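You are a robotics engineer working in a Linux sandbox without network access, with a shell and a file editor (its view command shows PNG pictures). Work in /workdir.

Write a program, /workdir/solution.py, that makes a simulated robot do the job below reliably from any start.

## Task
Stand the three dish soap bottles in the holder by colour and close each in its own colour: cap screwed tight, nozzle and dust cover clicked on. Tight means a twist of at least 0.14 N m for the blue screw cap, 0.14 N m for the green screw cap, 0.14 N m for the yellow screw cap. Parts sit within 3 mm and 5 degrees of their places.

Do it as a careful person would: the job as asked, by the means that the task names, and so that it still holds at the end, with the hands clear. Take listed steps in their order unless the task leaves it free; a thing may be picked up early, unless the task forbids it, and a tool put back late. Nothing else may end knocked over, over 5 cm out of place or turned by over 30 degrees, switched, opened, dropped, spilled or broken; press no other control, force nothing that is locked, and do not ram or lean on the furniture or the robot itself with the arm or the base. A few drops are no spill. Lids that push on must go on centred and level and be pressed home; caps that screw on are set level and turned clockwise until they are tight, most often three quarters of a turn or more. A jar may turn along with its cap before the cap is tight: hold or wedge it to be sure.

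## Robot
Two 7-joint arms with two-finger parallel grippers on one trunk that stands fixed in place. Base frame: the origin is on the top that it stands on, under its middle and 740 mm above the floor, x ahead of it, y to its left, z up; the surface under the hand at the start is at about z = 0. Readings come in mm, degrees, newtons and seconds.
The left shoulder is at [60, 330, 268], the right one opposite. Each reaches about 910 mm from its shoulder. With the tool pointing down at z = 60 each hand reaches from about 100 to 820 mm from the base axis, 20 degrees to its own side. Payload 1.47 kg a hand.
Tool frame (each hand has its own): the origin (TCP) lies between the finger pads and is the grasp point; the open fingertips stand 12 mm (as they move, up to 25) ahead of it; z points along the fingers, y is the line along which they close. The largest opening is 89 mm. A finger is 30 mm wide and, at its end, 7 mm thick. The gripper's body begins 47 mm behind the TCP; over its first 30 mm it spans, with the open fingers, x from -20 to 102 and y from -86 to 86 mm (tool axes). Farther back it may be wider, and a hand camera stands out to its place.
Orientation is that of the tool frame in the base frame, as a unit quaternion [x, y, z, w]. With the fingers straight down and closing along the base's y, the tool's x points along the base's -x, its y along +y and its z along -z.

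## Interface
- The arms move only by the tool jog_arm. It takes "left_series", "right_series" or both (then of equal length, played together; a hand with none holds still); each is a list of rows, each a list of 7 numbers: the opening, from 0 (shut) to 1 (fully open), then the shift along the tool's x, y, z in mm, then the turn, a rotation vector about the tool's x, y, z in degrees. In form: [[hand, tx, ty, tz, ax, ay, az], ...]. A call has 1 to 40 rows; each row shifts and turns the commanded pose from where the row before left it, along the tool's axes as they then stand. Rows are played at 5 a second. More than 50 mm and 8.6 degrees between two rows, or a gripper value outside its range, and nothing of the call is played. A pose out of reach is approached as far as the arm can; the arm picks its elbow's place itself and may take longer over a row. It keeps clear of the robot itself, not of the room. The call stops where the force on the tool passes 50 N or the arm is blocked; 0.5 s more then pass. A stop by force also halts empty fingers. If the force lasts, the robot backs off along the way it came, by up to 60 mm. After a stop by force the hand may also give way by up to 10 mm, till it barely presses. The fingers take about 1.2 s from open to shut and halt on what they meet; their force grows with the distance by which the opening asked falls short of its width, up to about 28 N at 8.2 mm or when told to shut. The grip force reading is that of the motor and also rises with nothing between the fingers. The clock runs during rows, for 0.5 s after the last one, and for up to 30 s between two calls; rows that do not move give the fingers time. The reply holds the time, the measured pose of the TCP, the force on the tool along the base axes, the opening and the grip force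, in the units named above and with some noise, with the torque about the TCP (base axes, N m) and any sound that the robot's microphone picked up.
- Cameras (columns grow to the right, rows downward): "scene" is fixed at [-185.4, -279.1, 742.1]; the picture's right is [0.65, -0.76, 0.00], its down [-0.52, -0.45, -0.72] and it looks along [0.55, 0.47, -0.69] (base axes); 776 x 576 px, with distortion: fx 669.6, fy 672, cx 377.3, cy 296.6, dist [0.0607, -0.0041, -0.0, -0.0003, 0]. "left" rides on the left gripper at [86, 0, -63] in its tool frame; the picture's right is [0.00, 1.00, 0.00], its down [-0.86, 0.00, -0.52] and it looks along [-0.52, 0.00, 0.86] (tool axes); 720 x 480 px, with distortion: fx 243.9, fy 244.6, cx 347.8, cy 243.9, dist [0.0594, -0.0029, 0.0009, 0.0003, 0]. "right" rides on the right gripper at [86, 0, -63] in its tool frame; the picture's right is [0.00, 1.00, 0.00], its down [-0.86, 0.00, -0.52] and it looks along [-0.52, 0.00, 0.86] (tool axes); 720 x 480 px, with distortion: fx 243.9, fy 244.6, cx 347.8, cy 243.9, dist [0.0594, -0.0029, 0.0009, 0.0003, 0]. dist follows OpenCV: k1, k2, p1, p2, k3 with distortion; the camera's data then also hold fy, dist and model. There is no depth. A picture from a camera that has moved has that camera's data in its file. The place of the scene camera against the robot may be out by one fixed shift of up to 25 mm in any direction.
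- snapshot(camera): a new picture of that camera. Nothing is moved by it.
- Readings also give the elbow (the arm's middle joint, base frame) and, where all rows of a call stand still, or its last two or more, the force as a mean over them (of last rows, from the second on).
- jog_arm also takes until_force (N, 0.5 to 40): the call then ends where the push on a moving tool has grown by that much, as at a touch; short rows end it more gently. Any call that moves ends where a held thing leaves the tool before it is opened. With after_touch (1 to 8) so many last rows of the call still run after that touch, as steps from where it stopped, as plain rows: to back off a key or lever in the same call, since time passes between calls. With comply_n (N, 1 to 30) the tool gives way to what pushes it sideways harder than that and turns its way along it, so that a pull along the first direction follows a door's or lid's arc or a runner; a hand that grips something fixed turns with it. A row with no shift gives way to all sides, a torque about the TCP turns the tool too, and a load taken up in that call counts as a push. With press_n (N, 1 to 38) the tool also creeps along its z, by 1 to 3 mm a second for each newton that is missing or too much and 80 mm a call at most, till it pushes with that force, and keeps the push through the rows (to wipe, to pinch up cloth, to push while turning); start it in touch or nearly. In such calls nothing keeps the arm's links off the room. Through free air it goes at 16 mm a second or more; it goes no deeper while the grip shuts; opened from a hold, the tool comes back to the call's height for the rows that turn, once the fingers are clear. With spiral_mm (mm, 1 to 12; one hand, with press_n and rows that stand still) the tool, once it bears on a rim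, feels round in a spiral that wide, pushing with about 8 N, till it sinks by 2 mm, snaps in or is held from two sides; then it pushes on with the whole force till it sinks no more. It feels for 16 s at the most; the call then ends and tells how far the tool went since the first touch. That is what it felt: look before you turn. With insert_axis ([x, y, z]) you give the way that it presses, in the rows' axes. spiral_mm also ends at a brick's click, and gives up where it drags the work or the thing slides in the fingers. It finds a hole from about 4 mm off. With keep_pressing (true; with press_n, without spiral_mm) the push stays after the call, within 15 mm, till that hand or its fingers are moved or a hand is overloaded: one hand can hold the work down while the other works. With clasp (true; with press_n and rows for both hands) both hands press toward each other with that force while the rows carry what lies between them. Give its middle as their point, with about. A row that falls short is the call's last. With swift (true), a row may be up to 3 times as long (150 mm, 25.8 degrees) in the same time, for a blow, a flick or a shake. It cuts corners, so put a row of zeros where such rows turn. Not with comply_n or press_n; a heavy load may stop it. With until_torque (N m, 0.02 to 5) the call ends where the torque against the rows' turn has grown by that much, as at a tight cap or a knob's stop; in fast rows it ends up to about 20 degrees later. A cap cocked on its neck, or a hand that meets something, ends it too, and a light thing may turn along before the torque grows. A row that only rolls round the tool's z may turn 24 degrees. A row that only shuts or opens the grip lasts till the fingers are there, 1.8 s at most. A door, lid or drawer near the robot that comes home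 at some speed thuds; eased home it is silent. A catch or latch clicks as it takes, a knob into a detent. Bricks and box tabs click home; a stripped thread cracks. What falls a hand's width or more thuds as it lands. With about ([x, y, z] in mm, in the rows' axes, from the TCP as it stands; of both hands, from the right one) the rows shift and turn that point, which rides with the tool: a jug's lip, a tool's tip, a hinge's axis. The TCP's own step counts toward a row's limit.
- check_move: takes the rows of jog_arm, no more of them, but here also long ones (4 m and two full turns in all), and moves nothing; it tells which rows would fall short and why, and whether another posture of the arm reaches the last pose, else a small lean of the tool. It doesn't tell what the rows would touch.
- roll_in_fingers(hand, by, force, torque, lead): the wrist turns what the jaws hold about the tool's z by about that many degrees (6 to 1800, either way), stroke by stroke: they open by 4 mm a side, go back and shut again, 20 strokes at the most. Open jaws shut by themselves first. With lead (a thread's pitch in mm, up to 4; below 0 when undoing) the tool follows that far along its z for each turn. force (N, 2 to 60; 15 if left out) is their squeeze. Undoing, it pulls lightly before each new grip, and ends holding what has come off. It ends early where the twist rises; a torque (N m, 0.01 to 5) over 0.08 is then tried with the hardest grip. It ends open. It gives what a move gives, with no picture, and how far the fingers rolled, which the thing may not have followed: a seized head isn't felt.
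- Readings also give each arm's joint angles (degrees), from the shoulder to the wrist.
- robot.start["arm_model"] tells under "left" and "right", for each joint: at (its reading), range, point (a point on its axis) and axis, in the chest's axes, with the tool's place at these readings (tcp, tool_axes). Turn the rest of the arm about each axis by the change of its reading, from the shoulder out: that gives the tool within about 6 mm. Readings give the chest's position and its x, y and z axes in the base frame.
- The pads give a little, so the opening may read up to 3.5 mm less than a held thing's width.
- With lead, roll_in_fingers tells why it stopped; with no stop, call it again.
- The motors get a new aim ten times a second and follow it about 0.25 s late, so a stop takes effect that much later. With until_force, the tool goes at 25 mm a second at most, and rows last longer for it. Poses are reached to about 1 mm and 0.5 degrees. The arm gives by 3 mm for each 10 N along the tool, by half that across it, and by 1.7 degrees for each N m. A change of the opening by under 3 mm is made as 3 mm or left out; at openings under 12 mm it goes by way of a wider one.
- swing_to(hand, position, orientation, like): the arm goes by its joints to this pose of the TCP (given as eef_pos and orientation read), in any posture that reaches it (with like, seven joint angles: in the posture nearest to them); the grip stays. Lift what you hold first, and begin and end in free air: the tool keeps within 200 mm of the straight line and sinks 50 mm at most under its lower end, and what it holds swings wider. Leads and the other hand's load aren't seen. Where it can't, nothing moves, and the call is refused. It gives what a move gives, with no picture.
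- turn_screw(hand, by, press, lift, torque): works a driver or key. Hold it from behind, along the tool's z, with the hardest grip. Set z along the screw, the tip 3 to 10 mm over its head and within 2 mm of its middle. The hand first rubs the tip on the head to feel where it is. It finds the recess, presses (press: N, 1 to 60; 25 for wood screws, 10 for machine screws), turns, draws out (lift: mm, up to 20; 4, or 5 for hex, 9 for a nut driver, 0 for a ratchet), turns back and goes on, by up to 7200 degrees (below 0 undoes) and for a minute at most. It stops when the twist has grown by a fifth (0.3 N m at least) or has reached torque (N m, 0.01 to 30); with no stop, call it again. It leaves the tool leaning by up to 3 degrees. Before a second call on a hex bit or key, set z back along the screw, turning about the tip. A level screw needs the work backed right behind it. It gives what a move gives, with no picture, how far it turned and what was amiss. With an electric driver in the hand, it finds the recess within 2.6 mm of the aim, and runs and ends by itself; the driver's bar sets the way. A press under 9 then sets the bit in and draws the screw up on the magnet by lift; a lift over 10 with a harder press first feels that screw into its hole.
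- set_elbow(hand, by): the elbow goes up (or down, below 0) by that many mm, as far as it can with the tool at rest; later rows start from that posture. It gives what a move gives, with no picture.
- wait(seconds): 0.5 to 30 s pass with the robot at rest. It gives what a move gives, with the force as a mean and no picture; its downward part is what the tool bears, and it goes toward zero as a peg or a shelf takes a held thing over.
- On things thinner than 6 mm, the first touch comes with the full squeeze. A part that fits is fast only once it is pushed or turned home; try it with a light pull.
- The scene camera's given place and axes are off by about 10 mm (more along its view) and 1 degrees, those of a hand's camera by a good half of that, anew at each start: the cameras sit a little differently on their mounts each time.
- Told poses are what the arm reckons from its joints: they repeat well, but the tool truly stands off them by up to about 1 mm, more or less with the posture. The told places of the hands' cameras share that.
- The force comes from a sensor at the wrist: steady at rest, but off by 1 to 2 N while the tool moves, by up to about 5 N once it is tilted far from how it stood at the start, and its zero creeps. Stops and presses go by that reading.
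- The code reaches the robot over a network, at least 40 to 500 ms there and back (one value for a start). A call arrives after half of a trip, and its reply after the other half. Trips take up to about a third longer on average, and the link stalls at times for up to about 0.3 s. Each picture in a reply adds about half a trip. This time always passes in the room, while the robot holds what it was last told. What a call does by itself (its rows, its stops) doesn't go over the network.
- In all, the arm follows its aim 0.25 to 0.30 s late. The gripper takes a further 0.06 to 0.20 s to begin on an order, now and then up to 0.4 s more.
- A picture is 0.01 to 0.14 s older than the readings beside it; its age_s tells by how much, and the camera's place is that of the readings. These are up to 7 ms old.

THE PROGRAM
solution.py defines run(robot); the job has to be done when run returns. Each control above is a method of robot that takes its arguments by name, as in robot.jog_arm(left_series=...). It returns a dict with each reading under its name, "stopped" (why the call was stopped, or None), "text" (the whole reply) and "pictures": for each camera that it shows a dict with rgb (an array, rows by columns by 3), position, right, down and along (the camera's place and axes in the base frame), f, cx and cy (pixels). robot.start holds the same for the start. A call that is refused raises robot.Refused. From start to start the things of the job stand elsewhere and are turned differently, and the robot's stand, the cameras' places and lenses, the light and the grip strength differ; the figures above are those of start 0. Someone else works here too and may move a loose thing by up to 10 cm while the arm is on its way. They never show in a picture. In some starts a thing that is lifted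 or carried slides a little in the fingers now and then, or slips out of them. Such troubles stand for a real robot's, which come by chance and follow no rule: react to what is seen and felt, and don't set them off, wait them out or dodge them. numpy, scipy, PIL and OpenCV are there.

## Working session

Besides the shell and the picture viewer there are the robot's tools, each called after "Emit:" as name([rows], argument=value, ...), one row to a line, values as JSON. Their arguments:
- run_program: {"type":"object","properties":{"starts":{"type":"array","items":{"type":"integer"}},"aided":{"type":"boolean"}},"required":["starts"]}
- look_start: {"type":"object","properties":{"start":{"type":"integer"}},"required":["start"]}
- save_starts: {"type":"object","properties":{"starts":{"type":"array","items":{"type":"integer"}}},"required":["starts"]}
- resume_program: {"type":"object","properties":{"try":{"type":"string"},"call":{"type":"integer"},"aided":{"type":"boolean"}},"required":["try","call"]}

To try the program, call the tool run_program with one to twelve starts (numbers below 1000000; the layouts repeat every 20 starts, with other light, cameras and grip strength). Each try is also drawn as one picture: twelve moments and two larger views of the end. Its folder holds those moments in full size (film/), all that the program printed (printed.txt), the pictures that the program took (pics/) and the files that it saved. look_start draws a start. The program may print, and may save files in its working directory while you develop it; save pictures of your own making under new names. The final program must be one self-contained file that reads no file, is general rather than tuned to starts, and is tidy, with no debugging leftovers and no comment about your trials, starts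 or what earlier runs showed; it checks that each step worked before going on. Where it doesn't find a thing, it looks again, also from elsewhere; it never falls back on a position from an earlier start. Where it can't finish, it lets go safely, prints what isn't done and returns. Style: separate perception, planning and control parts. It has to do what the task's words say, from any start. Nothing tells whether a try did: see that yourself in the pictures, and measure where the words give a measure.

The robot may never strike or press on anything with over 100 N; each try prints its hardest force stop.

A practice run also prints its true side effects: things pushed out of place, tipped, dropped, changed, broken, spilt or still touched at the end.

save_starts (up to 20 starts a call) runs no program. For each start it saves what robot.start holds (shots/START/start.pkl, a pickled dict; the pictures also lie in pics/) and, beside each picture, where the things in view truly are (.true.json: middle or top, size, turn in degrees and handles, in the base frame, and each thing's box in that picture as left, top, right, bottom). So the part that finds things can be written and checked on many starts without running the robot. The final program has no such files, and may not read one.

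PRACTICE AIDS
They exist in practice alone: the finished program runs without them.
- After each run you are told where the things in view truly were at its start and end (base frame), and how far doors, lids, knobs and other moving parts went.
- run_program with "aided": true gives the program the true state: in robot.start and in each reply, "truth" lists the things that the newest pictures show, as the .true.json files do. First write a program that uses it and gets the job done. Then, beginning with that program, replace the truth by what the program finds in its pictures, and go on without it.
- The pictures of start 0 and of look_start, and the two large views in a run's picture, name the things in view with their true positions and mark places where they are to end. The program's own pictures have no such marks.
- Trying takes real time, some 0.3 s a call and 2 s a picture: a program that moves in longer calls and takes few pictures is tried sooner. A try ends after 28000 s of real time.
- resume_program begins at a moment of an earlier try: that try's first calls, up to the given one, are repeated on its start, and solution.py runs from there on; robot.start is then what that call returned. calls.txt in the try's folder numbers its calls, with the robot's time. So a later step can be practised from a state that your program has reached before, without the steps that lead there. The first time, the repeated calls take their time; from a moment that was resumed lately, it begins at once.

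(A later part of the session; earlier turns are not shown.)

```bash
cd /workdir && cat src/a_head.py src/b_perception.py
```

```text
"""Stand three dish soap bottles in their holder and close each with cap, nozzle and dust cover.

Lengths are in mm, angles in degrees, forces in N, and places in the robot's base frame.
"""
from collections import Counter, namedtuple
from contextlib import suppress
from functools import cache, cached_property
from itertools import permutations, product

import cv2
import numpy as np
from scipy.optimize import least_squares
from scipy.spatial import cKDTree
from scipy.spatial.transform import Rotation


# ---------------------------------------------------------------------------------------------
# Shapes of the things and of the robot
# ---------------------------------------------------------------------------------------------

def turn(axis, degrees):
    """The rotation about the y or z axis."""
    cos, sin = np.cos(np.radians(degrees)), np.sin(np.radians(degrees))
    if axis == "y":
        return np.array([[cos, 0, sin], [0, 1, 0], [-sin, 0, cos]])
    return np.array([[cos, -sin, 0], [sin, cos, 0], [0, 0, 1]])


def unit(vector):
    return vector / max(np.linalg.norm(vector), 1e-9)


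def arccos(cosine):
    return np.degrees(np.arccos(np.clip(cosine, -1, 1)))


def bearing(vector):
    return np.degrees(np.arctan2(vector[1], vector[0]))


def wrap(degrees, period=360.0):
    return (degrees + period / 2) % period - period / 2


def block(xs, ys, zs):
    return np.stack(np.meshgrid(xs, ys, zs, indexing="ij"), -1).reshape(-1, 3).astype(float)


def disc(radius):
    square = block(*[np.linspace(-radius, radius, 11)] * 2, [0])
    return square[np.linalg.norm(square, axis=1) <= radius]


def rings(*profile, stretch=1.0, squareness=2.0):
    """Points of a body made of level rings, each given as (radius, height)."""
    angles = np.linspace(0, 2 * np.pi, 32, endpoint=False)
    ring = np.stack([np.cos(angles), np.sin(angles)], 1)
    ring = np.sign(ring) * np.abs(ring) ** (2 / squareness) * [stretch, 1]
    return np.concatenate([np.c_[r * ring, np.full(len(ring), z)] for r, z in profile])


def column(radius, low, high, **form):
    return rings(*[(radius, z) for z in np.linspace(low, high, int((high - low) / 10) + 2)], **form)


COLOURS = ("blue", "green", "yellow")
SIDES = {"left": 1, "right": -1}

# The parts in the order of assembly. Over a part's foot, "side" is the height of its straight side
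# and "grip" that at which the pads hold it. "play" is how much wider the fingers open for it, "seat"
# the height of its foot when fitted, "settles" the tilt from which it drops onto its foot, and "lies"
# the tilts at which it rests when fallen.
Part = namedtuple("Part", "name width height side grip play seat settles lies")
PARTS = {
    "bottle": Part("bottle", 36, 138, 105, 96, 26, 8, 6, (90,)),
    "cap": Part("screw cap", 31, 36, 18, 17, 18, 130, 35, (90, 121)),
    "nozzle": Part("nozzle", 17, 17, 17, 16, 18, 152, 24, (90,)),
    "cover": Part("dust cover", 26, 25, 25, 19.5, 18, 149, 22, (90,)),
}
POCKET_PITCH, HOLDER_HEIGHT = 84.5, 40

# The coloured part of each thing as convex pieces, with the origin under its middle.
SHAPES = {
    "holder": [block((-30, 30), (-125, 125), (1.3, 40)), block((-30, 30), (-140, 140), (1.3, 8))],
    "bottle": [rings((16.3, 3), (17.0, 6), (17.0, 100), stretch=1.59, squareness=4.5)],
    "cap": [rings((15.2, 0.6), (15.2, 18)), rings((11, 10), (11, 21.5)),
            rings((5.1, 10), (5.1, 35.5))],
    "nozzle": [rings((8.3, 0.6), (8.3, 17))],
    "cover": [rings((12.2, 0.2), (12.2, 24.4))],
}

# Points all over each thing, which the hand has to keep clear of.
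BODIES = {
    "holder": np.r_[block(np.linspace(-30, 30, 11), np.linspace(-125, 125, 41), (0, 13, 27, 40)),
                    block(np.linspace(-30, 30, 11), (-140, -132, 132, 140), (0, 10))],
    "bottle": np.r_[column(18, 0, 112, stretch=1.56, squareness=4.5), column(14, 120, 138)],
    "cap": np.r_[column(15.5, 0, 18), column(11, 21, 22), column(5, 28, 36)],
    "nozzle": column(8.5, 0, 17),
    "cover": column(13, 0, 25),
}

# What tells the ends of a part apart: the shade in an open foot, or the white label under a bottle's
# neck. "faces" holds the points and the outward normal of each patch, "least" the least strength that
# counts, and "length" that of the coloured part.
Mark = namedtuple("Mark", "faces least length")
MARKS = {
    "bottle": Mark([(block(np.linspace(-16, 16, 9), [18 * s], np.linspace(66, 88, 12)), (0, s, 0))
                    for s in (-1, 1)], 0.4, 113),
    "nozzle": Mark([(disc(6.8), (0, 0, -1))], 0.33, 17),
    "cover": Mark([(disc(9.5), (0, 0, -1))], 0.07, 25),
}

SHOULDERS = {side: np.array([60.0, 330.0 * sign, 268.0]) for side, sign in SIDES.items()}
UPPER_ARM, FOREARM, WRIST_OFFSET, HAND_LENGTH = 297.7, 351.2, 76.0, 247.0
# The angles by which the axes of the links' own joints miss the elbow.
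UPPER_ARM_CRANK, FOREARM_CRANK = 10.15, 12.75
COLUMN_RADIUS, FOREARM_RADIUS, WRIST_RADIUS = 70, 55, 85
FULL_OPENING, CAMERA_OFFSET = 88.8, (86, 0, -63)
WRIST_BLOCKS = [((-49, 49), (-52, 52), (-150, -77)), ((-46, 46), (-46, 46), (-330, -150)),
                ((20, 108), (-25, 25), (-150, -47))]


def tip_reach(opening):
    """How far the fingertips stand ahead of the TCP; the fingers swing on 55 mm links."""
    return np.sqrt(55.0 ** 2 - (opening / 2 - 9.0) ** 2) - 30.3


def hand_blocks(opening):
    """The gripper's front and its fingers as boxes (x, y and z ranges) in the tool frame."""
    tip, half = tip_reach(opening), opening / 2
    blocks = [((-22, 22), (-50, 50), (-150, -47))]
    for s in (-1, 1):
        blocks += [((-15, 15), (s * half, s * (half + 8)), (tip - 62, tip)),
                   ((-15, 15), (s * half, s * (half + 14)), (tip - 62, tip - 20)),
                   ((-18, 18), (s * half, s * (half + 26)), (-80, tip - 45)),
                   ((-18, 18), (s * half, s * (half + 42)), (-110, -47))]
    return blocks


def tool_axes(yaw, lean=0.0):
    """Fingers down; at yaw 0 the camera is on the robot's side, and a lean over 0 raises it."""
    return turn("z", yaw) @ np.diag([-1.0, 1.0, -1.0]) @ turn("y", lean)


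class Thing:
    def __init__(self, kind, colour, position, axes=np.eye(3)):
        self.kind, self.colour = kind, colour
        self.position, self.axes = np.array(position, float), axes

    @property
    def name(self):
        return self.kind, self.colour

    @property
    def yaw(self):
        return np.degrees(np.arctan2(-self.axes[0, 1], self.axes[1, 1]))

    @property
    def is_upright(self):
        return self.axes[2, 2] > 0.9

    @property
    def middle(self):
        return self.place((0, 0, PARTS[self.kind].height / 2))

    @property
    def is_round(self):
        return self.kind != "bottle" and abs(self.axes[2, 2]) > 0.9

    def place(self, points):
        return np.asarray(points, float) @ self.axes.T + self.position

    def pieces(self):
        return [self.place(piece) for piece in SHAPES[self.kind]]

    def body(self):
        return self.place(BODIES[self.kind])

    def carried(self, position=np.zeros(3), axes=np.eye(3)):
        """This thing, given in a frame with that pose, in the outer frame."""
        return Thing(self.kind, self.colour, position + axes @ self.position, axes @ self.axes)

    def relative_to(self, position, axes):
        return self.carried(-axes.T @ position, axes.T)


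def resting(kind, colour, spot, axes=np.eye(3)):
    """A thing that rests on the table with these axes and its middle over that spot."""
    thing = Thing(kind, colour, (0, 0, 0), axes)
    thing.position = np.r_[spot[:2] - thing.middle[:2], -thing.body()[:, 2].min()]
    return thing


def is_supported(thing, holder):
    """Whether the thing is on the holder if it is over that, and on the table if it isn't."""
    over = (np.abs(thing.relative_to(holder.position, holder.axes).middle[:2]) < (30, 125)).all()
    return over == (thing.body()[:, 2].min() > 4)


def is_apart(thing, others, distance=12):
    """Whether the thing's middle is at least that far from those of the other parts."""
    return all(other.kind == "holder" or np.linalg.norm(thing.middle - other.middle) > distance
               for other in others)


# ---------------------------------------------------------------------------------------------
# Perception
# ---------------------------------------------------------------------------------------------

HUES = {"wood": (8, 35), "yellow": (33, 70), "green": (90, 165), "blue": (185, 250)}
TINTS = {"wood": (1, 0, -1), "yellow": (0.4, 0.6, -1), "green": (-0.6, 1, -0.4), "blue": (-1, 0, 1)}
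BOTTLE_SHOULDER = 92


class Camera:
    """A hand camera: its told place on the tool, and the error of that place once measured."""

    def __init__(self, picture, hand_position, hand_axes):
        position, axes = told_pose(picture)
        self.offset = hand_axes.T @ (position - hand_position)
        self.axes = hand_axes.T @ axes
        self.correct(np.zeros(6))

    def correct(self, error):
        self.error = np.array(error, float)
        self.twist = Rotation.from_rotvec(error[3:], degrees=True).as_matrix()


def told_pose(picture):
    u, _, vt = np.linalg.svd(np.stack([picture[k] for k in ("right", "down", "along")], 1))
    return np.array(picture["position"], float), u @ vt


def sample(image, pixels, mode=cv2.INTER_LINEAR):
    pixels = np.asarray(pixels, np.float32)
    if not pixels.size:
        return np.zeros(pixels.shape[:-1], image.dtype)
    return cv2.remap(image, pixels[..., 0], pixels[..., 1], mode)


class View:
    """One picture of a hand camera, with the geometry to measure in it."""

    def __init__(self, picture, camera, opening):
        self.rgb, self.camera, self.opening = picture["rgb"], camera, opening
        self.told_position, self.told_axes = told_pose(picture)
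        self.tool_axes = self.told_axes @ camera.axes.T
        self.tool_position = self.told_position - self.tool_axes @ camera.offset
        self.focal = np.array([picture["f"], picture.get("fy", picture["f"])])
        self.centre = np.array([picture["cx"], picture["cy"]])
        self.lens = np.array(picture.get("dist", np.zeros(5)), float)
        self.size = np.array(self.rgb.shape[1::-1])
        self.tint, self.purity, self.mask = map(cache, (self.tint, self.purity, self.mask))

    @property
    def position(self):
        return self.told_position + self.told_axes @ self.camera.error[:3]

    @property
    def axes(self):
        return self.told_axes @ self.camera.twist

    def pinhole(self, points):
        local = (np.asarray(points, float) - self.position) @ self.axes
        return local[..., :2] / np.maximum(local[..., 2:], 1.0)

    def distort(self, flat):
        x, y = flat[..., 0], flat[..., 1]
        k1, k2, p1, p2, k3 = self.lens
        r2 = np.minimum(x * x + y * y, 9.0)
        gain = 1 + r2 * (k1 + r2 * (k2 + r2 * k3))
        return np.stack([x * gain + 2 * p1 * x * y + p2 * (r2 + 2 * x * x),
                         y * gain + 2 * p2 * x * y + p1 * (r2 + 2 * y * y)], -1)

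    def project(self, points):
        return self.distort(self.pinhole(points)) * self.focal + self.centre

    def on_level(self, pixels, height):
        """Where the rays through these pixels meet a level plane."""
        wanted = (np.asarray(pixels, float) - self.centre) / self.focal
        flat = wanted.copy()
        for _ in range(12):
            flat += 0.8 * (wanted - self.distort(flat))
        rays = np.concatenate([flat, np.ones_like(flat[..., :1])], -1) @ self.axes.T
        return self.position + rays * (height - self.position[2]) / np.minimum(rays[..., 2:], -1e-3)

    def shows(self, points, border=4):
        """Which points lie in the picture and not behind the hand."""
        pixels = self.project(points)
        clear = ((pixels > border) & (pixels < self.size - 1 - border)).all(-1)
        eye = (self.position - self.tool_position) @ self.tool_axes
        rays = (points - self.position) @ self.tool_axes + 1e-9
        for ranges in hand_blocks(self.opening):
            low, high = (np.array(ranges, float).T - eye)[:, None] / rays.reshape(-1, 3)
            enter, leave = np.minimum(low, high).max(1), np.maximum(low, high).min(1)
            clear &= ((enter > leave) | (enter > 1) | (leave < 0)).reshape(clear.shape)
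        return clear

    @cached_property
    def balanced(self):
        """The picture with its commonest grey, that of the table, scaled to one."""
        image = cv2.GaussianBlur(self.rgb.astype(np.float32), (0, 0), 0.7)
        spots = image[:self.size[1] * 2 // 3:4, ::4].reshape(-1, 3)
        high, low = spots.max(1), spots.min(1)
        grey = spots[(high - low < 0.3 * high) & (high > 30)]
        return image / np.median(grey if len(grey) else spots + 1, 0)

    @cached_property
    def hsv(self):
        return cv2.split(cv2.cvtColor(self.balanced, cv2.COLOR_RGB2HSV))

    def tint(self, colour):
        return self.balanced @ np.array(TINTS[colour], np.float32)

    def purity(self, colour):
        """The saturation where the hue is about that colour's, and zero elsewhere."""
        hue, saturation, value = self.hsv
        low, high = HUES[colour]
        return saturation * value / (value + 0.1) * ((hue > low) & (hue < high))

    def mask(self, colour):
        return (self.purity(colour) > 0.27).astype(np.uint8)


def outline(view, thing):
    """Points on a thing's silhouette (in its own frame), their pixels and outward normals."""
    pieces = thing.pieces()
    flats = [(view.pinhole(piece) * view.focal).astype(np.float32) for piece in pieces]
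    hulls = [cv2.convexHull(flat, returnPoints=False)[:, 0] for flat in flats]
    points, tangents = [], []
    for k, (corners, flat, hull) in enumerate(zip(SHAPES[thing.kind], flats, hulls)):
        following = np.roll(hull, -1)
        run = np.r_[0, np.cumsum(np.linalg.norm(flat[following] - flat[hull], axis=1))]
        count = int(np.clip(run[-1] / 2, 24, 300))
        at = (np.arange(count) + 0.5) * run[-1] / count
        edge = np.clip(np.searchsorted(run, at) - 1, 0, len(hull) - 1)
        share = ((at - run[edge]) / np.maximum(run[edge + 1] - run[edge], 1e-9))[:, None]
        a, b = hull[edge], following[edge]
        spots = flat[a] + (flat[b] - flat[a]) * share
        outside = np.ones(count, bool)
        for m in set(range(len(pieces))) - {k}:
            polygon = flats[m][hulls[m]]
            normals = right_normals(np.roll(polygon, -1, 0) - polygon)
            beyond = (spots @ normals.T - (polygon * normals).sum(1)).max(1)
            outside &= beyond > (-0.01 if k < m else 0.3)
        points.append((corners[a] + (corners[b] - corners[a]) * share)[outside])
        tangents.append((corners[b] - corners[a])[outside])
    points, tangents = np.concatenate(points), np.concatenate(tangents)
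    vivid = points[:, 2] < BOTTLE_SHOULDER
    points, tangents = points[vivid], tangents[vivid]
    pixels = view.project(thing.place(points))
    return points, pixels, right_normals(view.project(thing.place(points + tangents / 1e3)) - pixels)


def right_normals(steps):
    lengths = np.maximum(np.linalg.norm(steps, axis=1, keepdims=True), 1e-12)
    return steps[:, ::-1] * [1, -1] / lengths


def colour_edges(view, colour, pixels, normals, reach):
    """How far along each normal the colour ends, and whether it does so within reach."""
    steps = np.arange(-reach - 3.5, reach + 3.6, 0.5)
    lines = pixels[:, None] + normals[:, None] * steps[:, None]
    tint, purity = sample(view.tint(colour), lines), sample(view.purity(colour), lines)
    drop = tint[:, :-4] + tint[:, 1:-3] - tint[:, 3:-1] - tint[:, 4:]
    before, here, after = drop[:, 3:-5], drop[:, 4:-4], drop[:, 5:-3]
    inner, outer = np.maximum(purity[:, :-12], purity[:, 2:-10]), purity[:, 12:]
    valid = (inner > 0.17) & (outer < 0.62 * inner) & (here >= np.maximum(before, after))
    steps = steps[6:-6]
    best = np.arange(len(pixels)), np.argmax(here * valid * (1 - np.abs(steps) / (2 * reach + 4)), 1)
    before, here, after = before[best], here[best], after[best]
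    shift = steps[best[1]] + 0.25 * (before - after) / np.minimum(before - 2 * here + after, -1e-6)
    return shift, valid[best] & (here > 0.05)


def fit_outline(views, thing, guess, spread, apply, reaches):
    """Adjusts the values that apply() sets until the thing's outline lies on its colour edges."""
    values = guess = np.array(guess, float)
    for reach in reaches:
        apply(values)
        targets = []
        for view in views:
            points, pixels, normals = outline(view, thing)
            shift, found = colour_edges(view, thing.colour, pixels, normals, reach)
            found &= view.shows(thing.place(points))
            targets.append((view, points[found], normals[found],
                            ((pixels * normals).sum(1) + shift)[found]))

        def misfit(trial):
            apply(trial)
            gaps = [(view.project(thing.place(points)) * normals).sum(1) - edge
                    for view, points, normals, edge in targets]
            return np.concatenate(gaps + [(trial - guess) / spread])

        values = least_squares(misfit, values, loss="cauchy", f_scale=max(0.4, reach / 4),
                               x_scale="jac", max_nfev=8).x
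    apply(values)


def agreement(view, thing):
    """The share of the thing's outline that is in sight, and of that the share on a colour edge."""
    points, pixels, normals = outline(view, thing)
    in_sight = view.shows(thing.place(points))
    shift, found = colour_edges(view, thing.colour, pixels, normals, 3)
    matches = found & in_sight & (np.abs(shift) < (2.5 if thing.kind == "bottle" else 1.3))
    return in_sight.sum() / max(len(points), 1), matches.sum() / max(in_sight.sum(), 1)


def find_holder(view):
    """A rough pose of the holder, from matching its top face in a picture seen from above."""
    cell = 2.5
    xs, ys = np.arange(100, 700, cell), np.arange(-400, 400, cell)
    wood = view.tint("wood") * view.mask("wood")
    u, v = np.meshgrid(*[np.arange(-60, 61) * cell] * 2, indexing="ij")
    best = (0.0, None)
    for height in (20, 40, 60):
        top = sample(wood, view.project(block(xs, ys, [height]).reshape(len(xs), len(ys), 3)))
        for yaw in range(-90, 90, 3):
            cos, sin = np.cos(np.radians(yaw)), np.sin(np.radians(yaw))
            across, along = np.abs(u * cos + v * sin), np.abs(v * cos - u * sin)
            face = (across < 30) & (along < 125)
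            pockets = (across < 20) & (along < 120) & (np.abs(wrap(along, 84.0)) < 30)
            pattern = (face - 0.75 * pockets).astype(np.float32)
            scores = cv2.matchTemplate(top, pattern, cv2.TM_CCOEFF_NORMED)
            scores *= cv2.boxFilter(top, -1, (21, 21))[60:-60, 60:-60] > 0.05
            _, score, _, (j, i) = cv2.minMaxLoc(scores)
            if score > best[0]:
                best = (score, Thing("holder", "wood", (xs[i + 60], ys[j + 60], 0),
                                     turn("z", yaw)))
    return best[1] if best[0] > 0.5 else None


def calibrate(camera, views, holder):
    """Finds the camera's true place on the tool together with the holder's pose."""
    def apply(values):
        holder.position[:2], holder.axes = values[:2], turn("z", values[2])
        camera.correct(values[3:])

    guess = np.r_[holder.position[:2], holder.yaw, camera.error]
    fit_outline(views, holder, guess, [30, 30, 10, 8, 8, 15, 1, 1, 1], apply, (18, 12, 8, 4, 2, 2))
    return np.median([agreement(view, holder)[1] for view in views])


def refine(views, thing, reaches=(6, 3, 2), spread=10.0):
    """Slides a thing level (and turns it, unless it is round) onto its colour edges."""
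    middle, start = thing.middle, thing.carried(-thing.middle)

    def apply(values):
        moved = start.carried(middle + [values[0], values[1], 0],
                              turn("z", 0 if thing.is_round else values[2]))
        thing.position, thing.axes = moved.position, moved.axes

    fit_outline(views, thing, np.zeros(3), [spread, spread, 30], apply, reaches)
    return thing


def prop_up(views, thing):
    """A lying thing with one end raised, as if on something, where that fits the views better."""
    propped, start = thing.carried(), thing.carried(-thing.middle)
    heading = turn("z", bearing(thing.axes[:, 2]))

    def apply(values):
        moved = start.carried(thing.middle + values[:3],
                              turn("z", values[3]) @ heading @ turn("y", values[4]) @ heading.T)
        propped.position, propped.axes = moved.position, moved.axes

    fit_outline(views, propped, np.zeros(5), [10, 10, 10, 30, 15], apply, (12, 10, 6, 3, 2))
    log("prop", propped.middle, arccos(propped.axes[2, 2]).round(), np.round([evidence(views, propped), evidence(views, thing)], 2).tolist())  # dev
    return propped if evidence(views, propped) > 1.15 * evidence(views, thing) else thing


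def contrast(view, thing):
    """How much more of the thing's colour lies just inside its silhouette than just outside."""
    corners = view.project(np.concatenate(thing.pieces())).astype(np.float32)
    hull = cv2.convexHull(corners)[:, 0]
    if (hull.min(0) < 0).any() or (hull.max(0) > view.size).any():
        return 0.0
    run = np.r_[0, np.cumsum(np.linalg.norm(np.roll(hull, -1, 0) - hull, axis=1))]
    at = np.linspace(0, run[-1], 40, endpoint=False)
    rim = np.stack([np.interp(at, run, np.r_[column, column[0]]) for column in hull.T], 1)
    middle = rim.mean(0)
    inside, outside = sample(view.mask(thing.colour), middle + (rim - middle) * [[[0.7]], [[1.3]]],
                             cv2.INTER_NEAREST).mean(1)
    return inside - outside


def ways_to_rest(kind, colour, fallen):
    """A thing standing on the table, and if it may have fallen, lying or raised on the holder."""
    attitudes = [turn("z", yaw) for yaw in (range(0, 180, 30) if kind == "bottle" else (0,))]
    if not fallen:
        return [Thing(kind, colour, np.zeros(3), axes) for axes in attitudes]
    pocketed = [Thing(kind, colour, (0, 0, PARTS["bottle"].seat), axes) for axes in attitudes]
    attitudes += [turn("z", yaw) @ turn("y", tilt) @ turn("z", spin) for yaw, tilt, spin in product(
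        range(0, 180 if kind in MARKS else 360, 30), PARTS[kind].lies,
        (0, 90) if kind == "bottle" else (0,))]
    return pocketed + [resting(kind, colour, np.zeros(2), axes).carried((0, 0, level))
                       for axes, level in product(attitudes, (0, HOLDER_HEIGHT))]


def patches(view, colour):
    """The middle and the area of each patch of that colour, in pixels."""
    for contour in cv2.findContours(view.mask(colour), cv2.RETR_EXTERNAL, cv2.CHAIN_APPROX_NONE)[0]:
        moments = cv2.moments(cv2.convexHull(contour))
        if moments["m00"] >= 20:
            yield np.array([moments["m10"], moments["m01"]]) / moments["m00"], moments["m00"]


def candidates(view, kind, colour, fallen):
    """Things of that kind at rest that would be as large as a patch of that colour."""
    found = list(patches(view, colour))
    for model in ways_to_rest(kind, colour, fallen):
        middle = model.place((0, 0, 0.45 * np.concatenate(SHAPES[kind])[:, 2].max()))
        for pixel, area in found:
            thing = model.carried(view.on_level(pixel, middle[2]) - middle)
            corners = view.project(np.concatenate(thing.pieces())).astype(np.float32)
            ratio = area / max(cv2.contourArea(cv2.convexHull(corners)), 1)
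            if 0.5 < ratio < 1.7 and np.linalg.norm(thing.position) < 800:
                yield thing


def alike(thing, other, distance):
    """Whether two guesses put a thing at the same place and in much the same attitude."""
    return (np.linalg.norm(thing.middle - other.middle) < distance
            and thing.axes[:, 2] @ other.axes[:, 2] > 0.87
            and abs(thing.axes[2, 0] - other.axes[2, 0]) < 0.5)


def evidence(views, thing):
    """Adds up, over the views, how well the thing's outline is seen."""
    scores = [agreement(view, thing) for view in views]
    return sum(max(0.0, 2 * share - 1) for in_sight, share in scores if in_sight > 0.6)


def is_gone(views, thing):
    """Whether the views that have the thing's place in sight show no such thing there."""
    seen = refine(views, thing.carried(), (4, 3, 2), 2.0)
    shares = [share for in_sight, share in (agreement(view, seen) for view in views) if in_sight > 0.6]
    return bool(shares) and (max(shares) < 0.6 or np.linalg.norm(seen.middle - thing.middle) > 5)


def find_thing(views, name, allowed=lambda thing: True, fallen=False):
    """The best match for a thing at an allowed place, as (evidence, thing)."""
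    (kind, colour), guesses = name, []
    for view in views:
        guesses += [thing for thing in candidates(view, kind, colour, fallen)
                    if allowed(thing) and not any(alike(thing, other, 2) for other in guesses)]
    guesses.sort(key=lambda thing: -sum(max(0, contrast(view, thing)) ** 2 for view in views))
    tried = []
    for thing in guesses:
        if len(tried) < (8 if fallen else 3) and not any(alike(thing, other, 15) for other in tried):
            tried.append(refine(views, thing, (10, 6, 3, 2) if kind == "bottle" else (4, 3, 2)))
    return max(((evidence(views, thing), thing) for thing in tried if allowed(thing)),
               key=lambda entry: entry[0], default=(0.0, None))


def mark_strength(views, thing):
    """How white a bottle's label looks, or how shaded an open foot, in the views that face it."""
    mark, strengths = MARKS[thing.kind], []
    for view, (points, normal) in product(views, mark.faces):
        points = thing.place(points)
        if (unit(view.position - points.mean(0)) @ thing.axes @ normal > 0.45
                and view.shows(points).all() and agreement(view, thing)[1] > 0.6):
            value, tint, purity = (sample(image, view.project(points[None]))[0] for image in (
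                view.hsv[2], view.tint(thing.colour), view.purity(thing.colour)))
            shade = 1 - np.percentile(value, 15) / np.median(value[tint >= np.percentile(tint, 75)])
            strengths.append(np.mean(purity < 0.2) if thing.kind == "bottle" else shade)
    log("marks", np.round(100 * np.array(strengths)))  # dev
    return np.mean(strengths or mark.least)


def right_way_round(views, thing):
    """The thing as it is or end over end, where its outline doesn't tell which."""
    if thing.kind not in MARKS:
        return thing
    flipped = Thing(*thing.name, thing.place((0, 0, MARKS[thing.kind].length)),
                    thing.axes @ turn("y", 180))
    return max(thing, refine(views, flipped), key=lambda each: mark_strength(views, each))


def read_labels(views, holder):
    """The place of each colour's pocket along the holder, from the labels on its sides."""
    places = POCKET_PITCH * np.array([-1, 0, 1])
    amounts = {}
    for colour, place in product(COLOURS, places):
        amounts[colour, place] = 0.0
        for view, side in product(views, (-30, 30)):
            label = holder.place(block([side], place + np.arange(-24, 25, 2), np.arange(10, 36, 2)))
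            if side * (view.position - label[0]) @ holder.axes[:, 0] > 0:
                amounts[colour, place] += sample(view.mask(colour), view.project(label[None])).mean()
    return dict(max((list(zip(COLOURS, order)) for order in permutations(places)),
                    key=lambda pairs: sum(np.sqrt(amounts[pair]) for pair in pairs)))


def not_table(view):
    """Which pixels differ from the bare table, in tone or by an edge."""
    red, green, blue = cv2.split(cv2.GaussianBlur(np.log(view.balanced + 0.02), (0, 0), 1.0))
    tone = np.dstack([(red + green + blue) / 0.8, (red - blue) / 0.06,
                      (green - (red + blue) / 2) / 0.06])
    u, v = np.meshgrid(np.linspace(-1, 1, view.size[0]), np.linspace(-1, 1, view.size[1]))
    terms = np.dstack([np.ones_like(u), u, v, u * u, u * v, v * v])
    spots = block(np.arange(100, 450, 5), np.arange(-350, 350, 5), [0])
    columns, rows = view.project(spots[view.shows(spots)]).astype(int).T
    known, tones = terms[rows, columns], tone[rows, columns]
    smooth = np.r_[[np.median(tones, 0)], np.zeros((5, 3))]
    for _ in range(4):
        near = np.abs(tones - known @ smooth).max(1) < 1
        smooth = np.linalg.solve(known[near].T @ known[near] + np.diag([1.0] + [20] * 5),
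                                 known[near].T @ tones[near])
    edges = cv2.morphologyEx(tone[..., 0], cv2.MORPH_GRADIENT, np.ones((5, 5))) > 0.33
    differs = (edges | (np.abs(tone - terms @ smooth).max(2) > 1)).astype(np.uint8)
    return cv2.morphologyEx(differs, cv2.MORPH_CLOSE, np.ones((9, 9)))


def find_clutter(views, things):
    """Spots of the table that are covered by something other than the given things."""
    spots = block(np.arange(-60, 700, 8), np.arange(-520, 520, 8), [12])
    covered, seen = np.zeros((2, len(spots)))
    for view in views:
        hidden = np.zeros(view.size[::-1], np.uint8)
        for thing in things:
            hull = cv2.convexHull(view.project(thing.body()).astype(np.int32))
            cv2.fillConvexPoly(hidden, hull, 1)
        pixels = view.project(spots[None])
        hidden = sample(cv2.dilate(hidden, np.ones((13, 13))), pixels, cv2.INTER_NEAREST)[0]
        in_sight = view.shows(spots) & (hidden == 0)
        seen += in_sight
        covered += in_sight & (sample(not_table(view), pixels, cv2.INTER_NEAREST)[0] > 0)
    spots = spots[covered > 0.75 * seen, :2]
    for thing in things:
        body = thing.body()
        shadow = 16 + 0.1 * body[:, 2].max()
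        spots = spots[cKDTree(body[:, :2]).query(spots)[0] > shadow]
    return spots[cKDTree(spots).query_ball_point(spots, 17, return_length=True) > 3]
```

```bash
cd /workdir && cat src/c_planning.py
```

```text
# ---------------------------------------------------------------------------------------------
# Planning
# ---------------------------------------------------------------------------------------------

Pose = namedtuple("Pose", "position yaw lean")
Posture = namedtuple("Posture", "joints elbow wrist")
Grasp = namedtuple("Grasp", "side pose opening clearance cost")

CLEAR_HEIGHT = 340
CLUTTER_HEIGHTS = np.arange(10, 270, 25)
LEANS = np.arange(-60.0, 91.0)
UPS = np.array([tool_axes(0, lean)[2] for lean in LEANS])
HAND_POINTS = np.concatenate([block(*[np.linspace(*ends, 4) for ends in ranges])
                              for ranges in hand_blocks(50) + WRIST_BLOCKS])


def at_height(pose, height):
    return pose._replace(position=np.r_[pose.position[:2], height])


def between(start, goal, angle, share):
    """The pose at that share of the way, if the yaw changes by that angle."""
    return Pose(start.position + share * (goal.position - start.position),
                start.yaw + share * angle, start.lean + share * (goal.lean - start.lean))


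def posture(side, pose):
    """How an arm takes a pose with its elbow straight up."""
    shoulder, axes = SHOULDERS[side], tool_axes(pose.yaw, pose.lean)
    flange = pose.position - HAND_LENGTH * axes[:, 2] - shoulder
    forearm = unit(flange * [1, 1, 0])
    for _ in range(6):
        offset = unit(forearm - forearm @ axes[:, 2] * axes[:, 2])
        wrist = flange - WRIST_OFFSET * offset
        plane, span = turn("z", bearing(wrist)), np.linalg.norm(wrist)
        pitch = arccos(wrist[2] / span)
        back, ahead = (arccos((near ** 2 + span ** 2 - far ** 2) / (2 * near * span))
                       for near, far in permutations((UPPER_ARM, FOREARM)))
        frame = plane @ turn("y", pitch + ahead + FOREARM_CRANK)
        forearm = frame[:, 2]
    tool = axes[:, 2] @ frame
    joints = np.array([bearing(wrist), pitch - back - UPPER_ARM_CRANK, 0,
                       back + ahead + UPPER_ARM_CRANK + FOREARM_CRANK, bearing(tool),
                       arccos(tool[2]), -bearing(offset @ axes)])
    joints[::2] *= -SIDES[side]
    elbow = UPPER_ARM * (plane @ turn("y", pitch - back))[:, 2]
    return Posture(joints, shoulder + elbow, shoulder + wrist)


def yaw_change(side, start, goal):
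    """The turn from pose to pose, the way round that keeps the last joint in its range."""
    angle = wrap(goal.yaw - start.yaw)
    if abs(angle) < 5:
        return angle
    rolls = [posture(side, between(start, goal, angle, share)).joints[6]
             for share in np.linspace(0, 1, 9)]
    return angle - 360 * np.sign(angle) if np.abs(np.diff(rolls)).max() > 180 else angle


def joint_strain(side, pose):
    """A cost for a pose that brings joints near their limits."""
    elbow, twist, bend, roll = posture(side, pose).joints[3:]
    return (((elbow - 130) / 35) ** 2 + 10 * max(0, elbow - 177) + 8 * max(0, 55 - elbow)
            + 2 * max(0, abs(twist) - 90) + 5 * max(0, 18 - bend)
            + (roll / 155) ** 2 + 7 * max(0, abs(roll) - 160))


def along(side, way, count):
    """So many poses on each leg of a way."""
    for start, goal in zip(way, way[1:]):
        angle = yaw_change(side, start, goal)
        yield from (between(start, goal, angle, share) for share in np.linspace(0, 1, count))


def way_strain(side, way):
    return max(joint_strain(side, pose) for pose in along(side, way, 7))


def hand_gaps(points, pose, opening):
    """How far each point is from the hand; below zero inside it."""
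    local = ((points - pose.position) @ tool_axes(pose.yaw, pose.lean))[:, None]
    boxes = np.sort(np.array(hand_blocks(opening) + WRIST_BLOCKS, float), axis=2)
    outside = np.maximum(boxes[..., 0] - local, local - boxes[..., 1])
    return (np.linalg.norm(np.maximum(outside, 0), axis=2) + np.minimum(outside.max(2), 0)).min(1)


def forearm_gap(points, side, pose):
    """How close forearm and wrist come to these points or to the table."""
    _, elbow, wrist = posture(side, pose)
    balls = np.c_[np.linspace(elbow, wrist, 8), [FOREARM_RADIUS] * 7 + [WRIST_RADIUS]]
    return min(np.linalg.norm(points - ball[:3], axis=1).min(initial=ball[2]) - ball[3]
               for ball in balls)


def column_gap(pose):
    """How close the hand comes to a column under a shoulder, on its way in from the front."""
    hand = pose.position + HAND_POINTS @ tool_axes(pose.yaw, pose.lean).T
    return min(np.hypot(np.maximum(hand[:, 0] - x, 0), hand[:, 1] - y).min() - COLUMN_RADIUS
               for x, y, _ in SHOULDERS.values())


def nearby(points, position, radius):
    return points[np.linalg.norm(points[:, :2] - position[:2], axis=1) < radius]


def hand_drop(lean, width):
    """How high the TCP has to stay for fingertips, wrist and camera to keep off the table."""
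    cos, sin = np.cos(np.radians(lean)), np.sin(np.radians(lean))
    return np.max([tip_reach(width) * cos + 15 * np.abs(sin), 65 * sin - 77 * cos,
                   -124 * sin - 47 * cos], 0)


def pinching(point, yaw, lean, width):
    """The pose that brings the pads to a point, raised if the fingertips would meet the table."""
    position = point - (tip_reach(width) - 12) * tool_axes(yaw, lean)[:, 2]
    return Pose(np.r_[position[:2], max(position[2], hand_drop(lean, width) + 3)], yaw, lean)


def in_hand(thing, pose):
    return thing.relative_to(pose.position, tool_axes(pose.yaw, pose.lean))


def is_straight(held):
    """Whether a thing is held upright from above, on the tool's axis."""
    return held.axes[2, 2] < -0.995 and abs(held.position[0]) < 5


def grip_width(held):
    return np.ptp(held.body()[:, 1])


def grip_length(held):
    """How much of the held thing's straight side lies between the pads."""
    x, _, z = held.place(block([0], [0], np.arange(0.25, PARTS[held.kind].side, 0.5))).T
    return 0.5 * np.sum((abs(x) < 14) & (z < tip_reach(grip_width(held)) - 1))


def lean_to_put_down(held, tilt):
    """The lean that brings the held thing nearest to that tilt, and a cost for it."""
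    misses = (arccos(UPS @ held.axes[:, 2]) - tilt) / PARTS[held.kind].settles
    falls = hand_drop(LEANS, grip_width(held)) + (held.body() @ UPS.T).min(0)
    costs = (tilt + 20 * misses ** 2 + 100 * (np.abs(misses) > 1) + 4 * np.maximum(0, falls + 1)
             + 0.7 * np.maximum(0, np.abs(LEANS) - 40))
    return LEANS[np.argmin(costs)], costs.min()


def ways_to_take(thing):
    """Ways to take a thing, as (pose, opening, cost); all but the straight ones serve to move it."""
    if not thing.is_upright:
        return ways_to_turn_over(thing)
    part, ways = PARTS[thing.kind], []
    yaws = range(0, 360, 10) if thing.is_round else thing.yaw + np.arange(0, 360, 90)
    styles = [(0, 0), (20, 0), (-20, 0), (35, 0), (0, 10), (0, -10), (20, -10)]
    for yaw, (lean, shift) in product(yaws, styles):
        width = grip_width(in_hand(thing, Pose(thing.position, yaw, lean)))
        point = thing.place((0, 0, part.grip)) + shift * turn("z", yaw)[:, 0]
        ways.append((pinching(point, yaw, lean, width), min(width + part.play, 80),
                     1.5 * abs(lean) + 4 * abs(shift) + width - part.width))
    return ways


def ways_to_turn_over(thing):
    """Ways to take a fallen thing; those cost least after which leaning the hand stands it up."""
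    part, ways = PARTS[thing.kind], []
    levels = np.arange(max(part.side / 2, part.side - 25), 8, -30)
    yaws = bearing(thing.axes[:, 2]) + np.arange(0, 360, 20 if thing.is_round else 90)
    for level, yaw, lean in product(levels, yaws, (-30, -15, 0, 30, 45, 60)):
        point = thing.place((0, 0, level))
        width = grip_width(in_hand(thing, Pose(point, yaw, lean)))
        if width > 70:
            continue
        options = []
        for shift in range(-16, 17, 2 if len(levels) == 1 else 8):
            pose = pinching(point + turn("z", yaw)[:, 0] * shift, yaw, lean, width)
            held = in_hand(thing, pose)
            cost = min(lean_to_put_down(held, tilt)[1] for tilt in (0, 90))
            cost += 1000 / max(grip_length(held), 1) ** 2 + max(0, lean - 40) + abs(shift) / 20
            options.append((pose, min(width + part.play, 80), cost + (levels[0] - level) / 3))
        ways.append(min(options, key=lambda way: way[2]))
    return ways


def ways_to_view(thing, yaws, others):
    """Poses from which the camera looks aslant at a small thing; those cost least that show it whole."""
    solid, ways = cKDTree(np.concatenate([other.body() for other in others])), []
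    for yaw, height in product(yaws, (65, 110, 190, 280)):
        pose = Pose(thing.middle + turn("z", yaw) @ [-5 - height / 2, 0, height], yaw, 0)
        eye = pose.position + tool_axes(yaw) @ CAMERA_OFFSET
        gap = solid.query(np.linspace(thing.middle, eye, 40)[3:])[0].min()
        ways.append((pose, FULL_OPENING, height / 20 + max(0, PARTS[thing.kind].width / 2 + 6 - gap)))
    return ways


def putting(held, spot, yaw, lean):
    """The pose that rests the held thing on a spot, or the fingertips if they reach farther."""
    axes = tool_axes(yaw, lean)
    x, y, z = resting(*held.name, spot, axes @ held.axes).position - axes @ held.position
    return Pose(np.array([x, y, max(z, hand_drop(lean, grip_width(held)))]), yaw, lean)


def let_down(held, pose):
    """The held thing as it rests on the table when the hand opens in that pose."""
    thing = held.carried(pose.position, tool_axes(pose.yaw, pose.lean))
    return resting(*held.name, thing.middle, thing.axes)


def crowding(gap):
    return max(0, 18 - gap) ** 2 / 8 + 300 * (gap < 2)


def clutter_risk(clutter, pose, opening):
    """A cost for bringing the hand over unknown things, the more the lower it comes."""
    back = -tool_axes(pose.yaw, pose.lean)[:, 2]
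    spots = nearby(clutter, pose.position + 150 * back, 130 + 150 * np.linalg.norm(back[:2]))
    points = np.c_[np.repeat(spots, len(CLUTTER_HEIGHTS), 0), np.tile(CLUTTER_HEIGHTS, len(spots))]
    depths = np.clip(12 - hand_gaps(points, pose, opening), 0, 15)
    return 1.5 * np.sqrt(depths @ np.exp(-points[:, 2] / 150))


def rank_grasps(ways, others, clutter, sides=SIDES):
    """The grasps of these hands, with those first that leave most room and suit the arm."""
    solid = nearby(np.concatenate([other.body() for other in others]), ways[0][0].position, 380)
    grasps = []
    for pose, opening, cost in ways:
        hand_gap = hand_gaps(solid, pose, opening).min(initial=100)
        cost += clutter_risk(clutter, pose, opening) + max(0, 50 - column_gap(pose)) ** 2 / 12
        for side in sides:
            gap = min(hand_gap, forearm_gap(solid, side, pose))
            strain = joint_strain(side, pose) + joint_strain(side, staging(pose))
            grasps.append(Grasp(side, pose, opening, gap, cost + strain + crowding(gap)))
    return sorted(grasps, key=lambda grasp: grasp.cost)


def blocker(thing, loose, others, clutter):
    """The loose neighbour that has to go before a hand can get at the thing, if there is one."""
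    ways = ways_to_take(thing)
    if rank_grasps(ways, others, clutter)[0].clearance > 3:
        return None
    best = rank_grasps(ways, [other for other in others if other not in loose], clutter)[0]
    gaps = {other: hand_gaps(other.body(), best.pose, best.opening).min() for other in loose}
    return min((other for other in gaps if gaps[other] < 8), key=gaps.get, default=None)


def resembles(grasp, other):
    return (grasp.pose.lean == other.pose.lean and abs(wrap(grasp.pose.yaw - other.pose.yaw)) < 25
            and np.linalg.norm(grasp.pose.position - other.pose.position) < 20)


def unlike(grasps):
    """Leaves out each grasp that is much like an earlier one of the same hand."""
    kept = []
    for grasp in grasps:
        if not any(grasp.side == other.side and resembles(grasp, other) for other in kept):
            kept.append(grasp)
    return kept


def staging(pose):
    """The pose high over this one, drawn away from the robot's shoulders and mast."""
    position = np.r_[pose.position[:2], CLEAR_HEIGHT]
    for (x, y, _), room in [(at, 235) for at in SHOULDERS.values()] + [(np.zeros(3), 170)]:
        if abs(position[1] - y) < room:
            position[0] = max(position[0], x + np.sqrt(room ** 2 - (position[1] - y) ** 2))
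    return pose._replace(position=position)


def swings(side, start, goal):
    """The poses to swing through. A swing goes round the shoulder, so a wide one is cut in two."""
    ends = [(pose.position - SHOULDERS[side])[:2] for pose in (start, goal)]
    angles, radii = np.linspace(*[(bearing(end), np.linalg.norm(end)) for end in ends]).T
    if np.max(radii * np.cos(np.radians(angles))) < 420 or np.ptp(angles) < 30:
        return [goal]
    return [staging(between(start, goal, yaw_change(side, start, goal), 0.5)), goal]


def ways_out(pose):
    """Ways up from a pose: straight, or first a step aside, should the robot's body be in the way."""
    steps = [(0, 0, 0), (45, 0, 20), (0, -45, 20), (0, 45, 20), -45 * tool_axes(*pose[1:])[:, 2]]
    starts = [pose._replace(position=pose.position + step) for step in steps]
    return [[start] + way_up(start, CLEAR_HEIGHT) for start in starts]


def way_up(pose, height):
    """Poses that lead from the table up to a height, clear of the robot's own body."""
    low = max(pose.position[2], 90)
    return [at_height(pose, low), at_height(staging(pose), max(height, low))]


def relief(others, clutter):
    """A function that tells how high things stand close to given points.

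    Unknown things are taken to be the taller the broader they are.
    """
    def cells(points):
        return tuple(np.clip(np.rint(points[:, :2] / 4).astype(int) + 250, 0, 499).T)

    known, unknown = np.zeros((500, 500), np.float32), np.zeros((500, 500), np.uint8)
    solid = np.concatenate([other.body() for other in others])
    np.maximum.at(known, cells(solid), solid[:, 2])
    unknown[cells(clutter)] = 1
    margin = cv2.getStructuringElement(cv2.MORPH_ELLIPSE, (9, 9))
    depths = cv2.distanceTransform(cv2.dilate(unknown, margin), cv2.DIST_L2, 3)
    heights = np.maximum(cv2.dilate(known, margin), (depths > 0) * np.minimum(105 + 5 * depths, 280))
    return lambda points: heights[cells(points)]


def way_over(side, start, route, held, heights):
    """The way from a pose along a route, just high enough to pass over everything, and its cost.

    A load may fall, so a way costs the more the higher it is and the longer it leads over things.
    """
    poses, points = list(along(side, route, 30)), np.r_[held.body(), HAND_POINTS]
    places = np.array([pose.position * [1, 1, 0] for pose in poses])
    swept = np.concatenate([place + points @ tool_axes(pose.yaw, pose.lean).T
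                            for place, pose in zip(places, poses)])
    way = way_up(start, max(np.max(heights(swept) - swept[:, 2]) + 20, route[-1].position[2]))
    height, steps = way[-1].position[2], np.linalg.norm(np.diff(places, axis=0), axis=1)
    way += [at_height(pose, height) for pose in route[1:]] + route[-1:]
    return height + steps @ (0.05 + 0.6 * (heights(places[1:]) > 0)) + way_strain(side, way), way


def ways_to_holder(side, start, goal, held, others, clutter):
    """Ways to a goal over the holder, along it or by a lane before or behind it, the best first."""
    first, heights, ways = staging(start), relief(others, clutter), []
    for lane, share, turned in product((0, -85, 58), (1, 0.6, 0.3, 0), (goal, first)):
        corner = goal.position + [lane, 0, 0]
        entry = np.r_[corner[0], between(first, goal, 0, share).position[1:]]
        route = [first, staging(turned._replace(position=entry)), goal._replace(position=corner), goal]
        ways.append(way_over(side, start, route, held, heights))
    return [way for _, way in sorted(ways, key=lambda entry: round(entry[0]))]


def free_spots(near, others, clutter, side):
    """A few places within easy reach, close to the given one, with room all round for the hand."""
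    spots = block(np.arange(160, 460, 10), np.arange(-300, 301, 10), [0])
    room = cKDTree(clutter).query(spots[:, :2])[0] - 30
    for other in others:
        body = other.body()
        gaps = cKDTree(body[:, :2]).query(spots[:, :2])[0]
        room = np.minimum(room, gaps - 45 * (body[:, 2].max() > 60))
    reach = {name: np.linalg.norm((spots - at)[:, :2], axis=1) for name, at in SHOULDERS.items()}
    cost = (np.linalg.norm(spots[:, :2] - near[:2], axis=1) + 20 * np.maximum(0, 50 - room)
            + 10 * np.maximum(0, reach[side] - 560)
            + 10 * np.maximum(0, 240 - np.minimum(*reach.values())))
    for _ in range(8):
        spot = spots[np.argmin(cost)]
        cost[np.linalg.norm(spots - spot, axis=1) < 60] = np.inf
        yield spot


def places_to_put_down(side, start, held, lean, others, clutter):
    """Grasps with that lean which rest the held thing on a free spot, the best first."""
    taken = cKDTree(np.concatenate([other.body()[:, :2] for other in others] + [clutter]))
    opening, grasps = grip_width(held) + 18, []
    for number, spot in enumerate(free_spots(start.position, others, clutter, side)):
        options = []
        for yaw in range(0, 360, 15):
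            pose = putting(held, spot, yaw, lean)
            gap = taken.query(let_down(held, pose).body()[:, :2])[0].min()
            options.append((pose, opening, 4 * number + abs(wrap(yaw - start.yaw)) / 30
                            + crowding(gap - 4)))
        grasps += rank_grasps(options, others, clutter, [side])
    return unlike(sorted(grasps, key=lambda grasp: grasp.cost))


def ways_to_put_down(side, start, held, others, clutter):
    """Ways that stand the held thing up, and then those that lay it well for the next grasp."""
    heights, ranked = relief(others, clutter), []
    for tilt in (0, 90):
        lean, lean_cost = lean_to_put_down(held, tilt)
        if lean_cost > tilt + 100:
            continue
        for grasp in places_to_put_down(side, start, held, lean, others, clutter)[:24 if tilt else 12]:
            above = at_height(grasp.pose, grasp.pose.position[2] + 20)
            way = way_over(side, start, [staging(start), above], held, heights)[1] + [grasp.pose]
            cost = grasp.cost + way_strain(side, way)
            if tilt:
                next_ways = ways_to_take(let_down(held, grasp.pose))
                cost += 130 + rank_grasps(next_ways, others, clutter)[0].cost
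            ranked.append((cost, way))
        ranked.sort(key=lambda entry: entry[0])
        while ranked and ranked[0][0] < 160:
            log("putting", tilt, "cost %.0f" % ranked[0][0])  # dev
            yield ranked.pop(0)[1]
    log('putting late', [round(c) for c, _ in ranked[:3]])  # dev
    yield from (way for _, way in ranked)


def search_pattern(spacing, layers):
    """Offsets on a triangular grid, from the middle outwards."""
    steps = range(-layers, layers + 1)
    grid = spacing * np.array([(i + j / 2, j * np.sqrt(0.75)) for i in steps for j in steps])
    distances = np.linalg.norm(grid, axis=1).round(3)
    order = np.lexsort((np.arctan2(grid[:, 1], grid[:, 0]), distances))
    return grid[order][distances[order] <= spacing * layers + 0.01]
```

```bash
cd /workdir && cat src/d_arm.py
```

```text
# ---------------------------------------------------------------------------------------------
# Control
# ---------------------------------------------------------------------------------------------

class Setback(Exception):
    """A step didn't work."""


class DeadEnd(Setback):
    """A step didn't work, and trying again won't help."""


class Arm:
    """One arm. Rows are steps from the commanded pose, so that pose (the aim) is tracked here."""

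    def __init__(self, robot, side):
        self.robot, self.side, self.sign = robot, side, SIDES[side]
        self.readings = robot.start
        self.camera = Camera(robot.start["pictures"][side], self.position, self.axes)
        self.held = None
        self.adopt_readings()

    def reading(self, name):
        return self.readings[f"{self.side}_{name}"]

    @property
    def position(self):
        return np.array(self.reading("eef_pos"), float)

    @property
    def axes(self):
        return Rotation.from_quat(self.reading("orientation")).as_matrix()

    @property
    def opening(self):
        return self.reading("gripper_width")

    @property
    def pace(self):
        """The length of a row in free air; a load is carried gently."""
        return 25 if self.held else 45

    def adopt_readings(self):
        """Takes the measured pose for the aim, where the robot itself has changed the aim."""
        axes = self.axes
        self.aim = Pose(self.position, np.degrees(np.arctan2(-axes[0, 1], axes[1, 1])),
                        np.degrees(np.arctan2(axes[2, 0], -axes[2, 2])))
        self.grip = min(1.0, self.opening / FULL_OPENING) if not self.held else 0.0

    def rows_along(self, poses, step, angle_step=8.3):
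        """Rows along straight lines through these poses."""
        rows, last = [], self.aim
        for start, goal in zip([self.aim, *poses], poses):
            angle = yaw_change(self.side, start, goal)
            count = np.ceil(max(np.linalg.norm(goal.position - start.position) / step,
                                np.hypot(angle, goal.lean - start.lean) / angle_step))
            for share in np.arange(1, count + 1) / max(count, 1):
                pose, axes = between(start, goal, angle, share), tool_axes(last.yaw, last.lean)
                twist = Rotation.from_matrix(axes.T @ tool_axes(pose.yaw, pose.lean))
                rows.append([self.grip, *((pose.position - last.position) @ axes),
                             *twist.as_rotvec(degrees=True)])
                last = pose
        return np.array(rows).tolist()

    def rest_rows(self, count):
        return [[self.grip, 0, 0, 0, 0, 0, 0]] * count

    def jog(self, rows, **options):
        """Plays the rows and tells whether they were stopped."""
        for first in range(0, len(rows), 40):
            self.readings = self.robot.jog_arm(**{f"{self.side}_series": rows[first:first + 40]},
                                               **options)
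            if self.readings["stopped"]:
                return True
        return False

    def can_reach(self, poses):
        rows = self.rows_along(poses, self.pace) + self.rest_rows(1)
        if len(rows) > 40:
            rows = self.rows_along(poses, 150, 45)
        reply = self.robot.check_move(**{f"{self.side}_series": rows})
        return "every row is in reach" in reply["text"]

    def follow_first(self, ways):
        """Goes the first of these ways that is in reach."""
        self.follow(*next(filter(self.can_reach, ways), ways[0]))

    def follow(self, *poses):
        """Goes through poses in free air."""
        self.arrive(poses[-1], self.jog(self.rows_along(poses, self.pace) + self.rest_rows(1)))

    def arrive(self, pose, stopped):
        self.aim = pose
        if stopped or np.linalg.norm(self.position - pose.position) > 6:
            self.adopt_readings()
            self.check_hold()
            raise Setback(f"the {self.side} arm didn't get through")
        self.check_hold()

    def move(self, position):
        self.follow(self.aim._replace(position=np.array(position, float)))

    def rise(self, height):
        if height > self.aim.position[2]:
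            self.follow(at_height(self.aim, height))

    def swing(self, pose, shoulder_reversed=False):
        """Goes by the joints to a pose in the clear, with the elbow up; this also renews the aim."""
        joints = posture(self.side, pose).joints
        if shoulder_reversed:
            joints[:3] = joints[0] + 180, -joints[1], -170
        orientation = Rotation.from_matrix(tool_axes(pose.yaw, pose.lean)).as_quat()
        try:
            self.readings = self.robot.swing_to(hand=self.side, position=pose.position.tolist(),
                                                orientation=orientation.tolist(), like=joints.tolist())
        except self.robot.Refused as refusal:
            raise Setback(f"the {self.side} arm can't swing there") from refusal
        self.arrive(pose, self.readings["stopped"])

    def lower(self, height, force, step=5.0):
        """Goes straight down to a height, or until it bears on something, and tells if it does."""
        goal = at_height(self.aim, height)
        touched = self.jog(self.rows_along([goal], step) + self.rest_rows(1), until_force=force)
        self.aim = at_height(goal, self.position[2]) if touched else goal
        self.check_hold()
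        return touched

    def set_opening(self, opening):
        self.grip = float(np.clip(opening / FULL_OPENING, 0, 1))
        self.jog(self.rest_rows(2))

    def grasp(self, thing):
        """Shuts the fingers on a thing, which that centres between them."""
        opening = self.opening
        self.set_opening(0)
        held = thing.relative_to(self.position, self.axes)
        held.position[1] = 0
        log("held", held.position, grip_width(held), self.opening)  # dev
        if not -5 < self.opening - grip_width(held) < 3:
            self.set_opening(opening)
            raise Setback("the grip missed it")
        self.held = held

    def release(self, play):
        self.held = None
        self.set_opening(self.opening + play)

    def let_go(self):
        """As a last resort, sets a held thing down on whatever is under it."""
        with suppress(Setback):
            if self.held:
                self.lower(20, 4)
                self.release(18)

    def roll(self, degrees, **options):
        """Turns a screw cap stroke by stroke and returns the robot's account of that."""
        self.held = None
        self.readings = self.robot.roll_in_fingers(hand=self.side, by=degrees, force=25,
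                                                   lead=3 if degrees > 0 else -3, **options)
        self.adopt_readings()
        return self.readings["text"]

    def check_hold(self):
        """Notices a load that is gone, or has slid through to a thinner end, which is set down."""
        if self.held and self.opening < grip_width(self.held) - 6:
            self.held = None
            if self.opening > 8:
                self.lower(30, 4)
                self.release(18)
            raise Setback("it slipped out of the fingers")

    def look(self):
        picture = self.robot.snapshot(camera=self.side)["pictures"][self.side]
        return View(picture, self.camera, self.opening)
```

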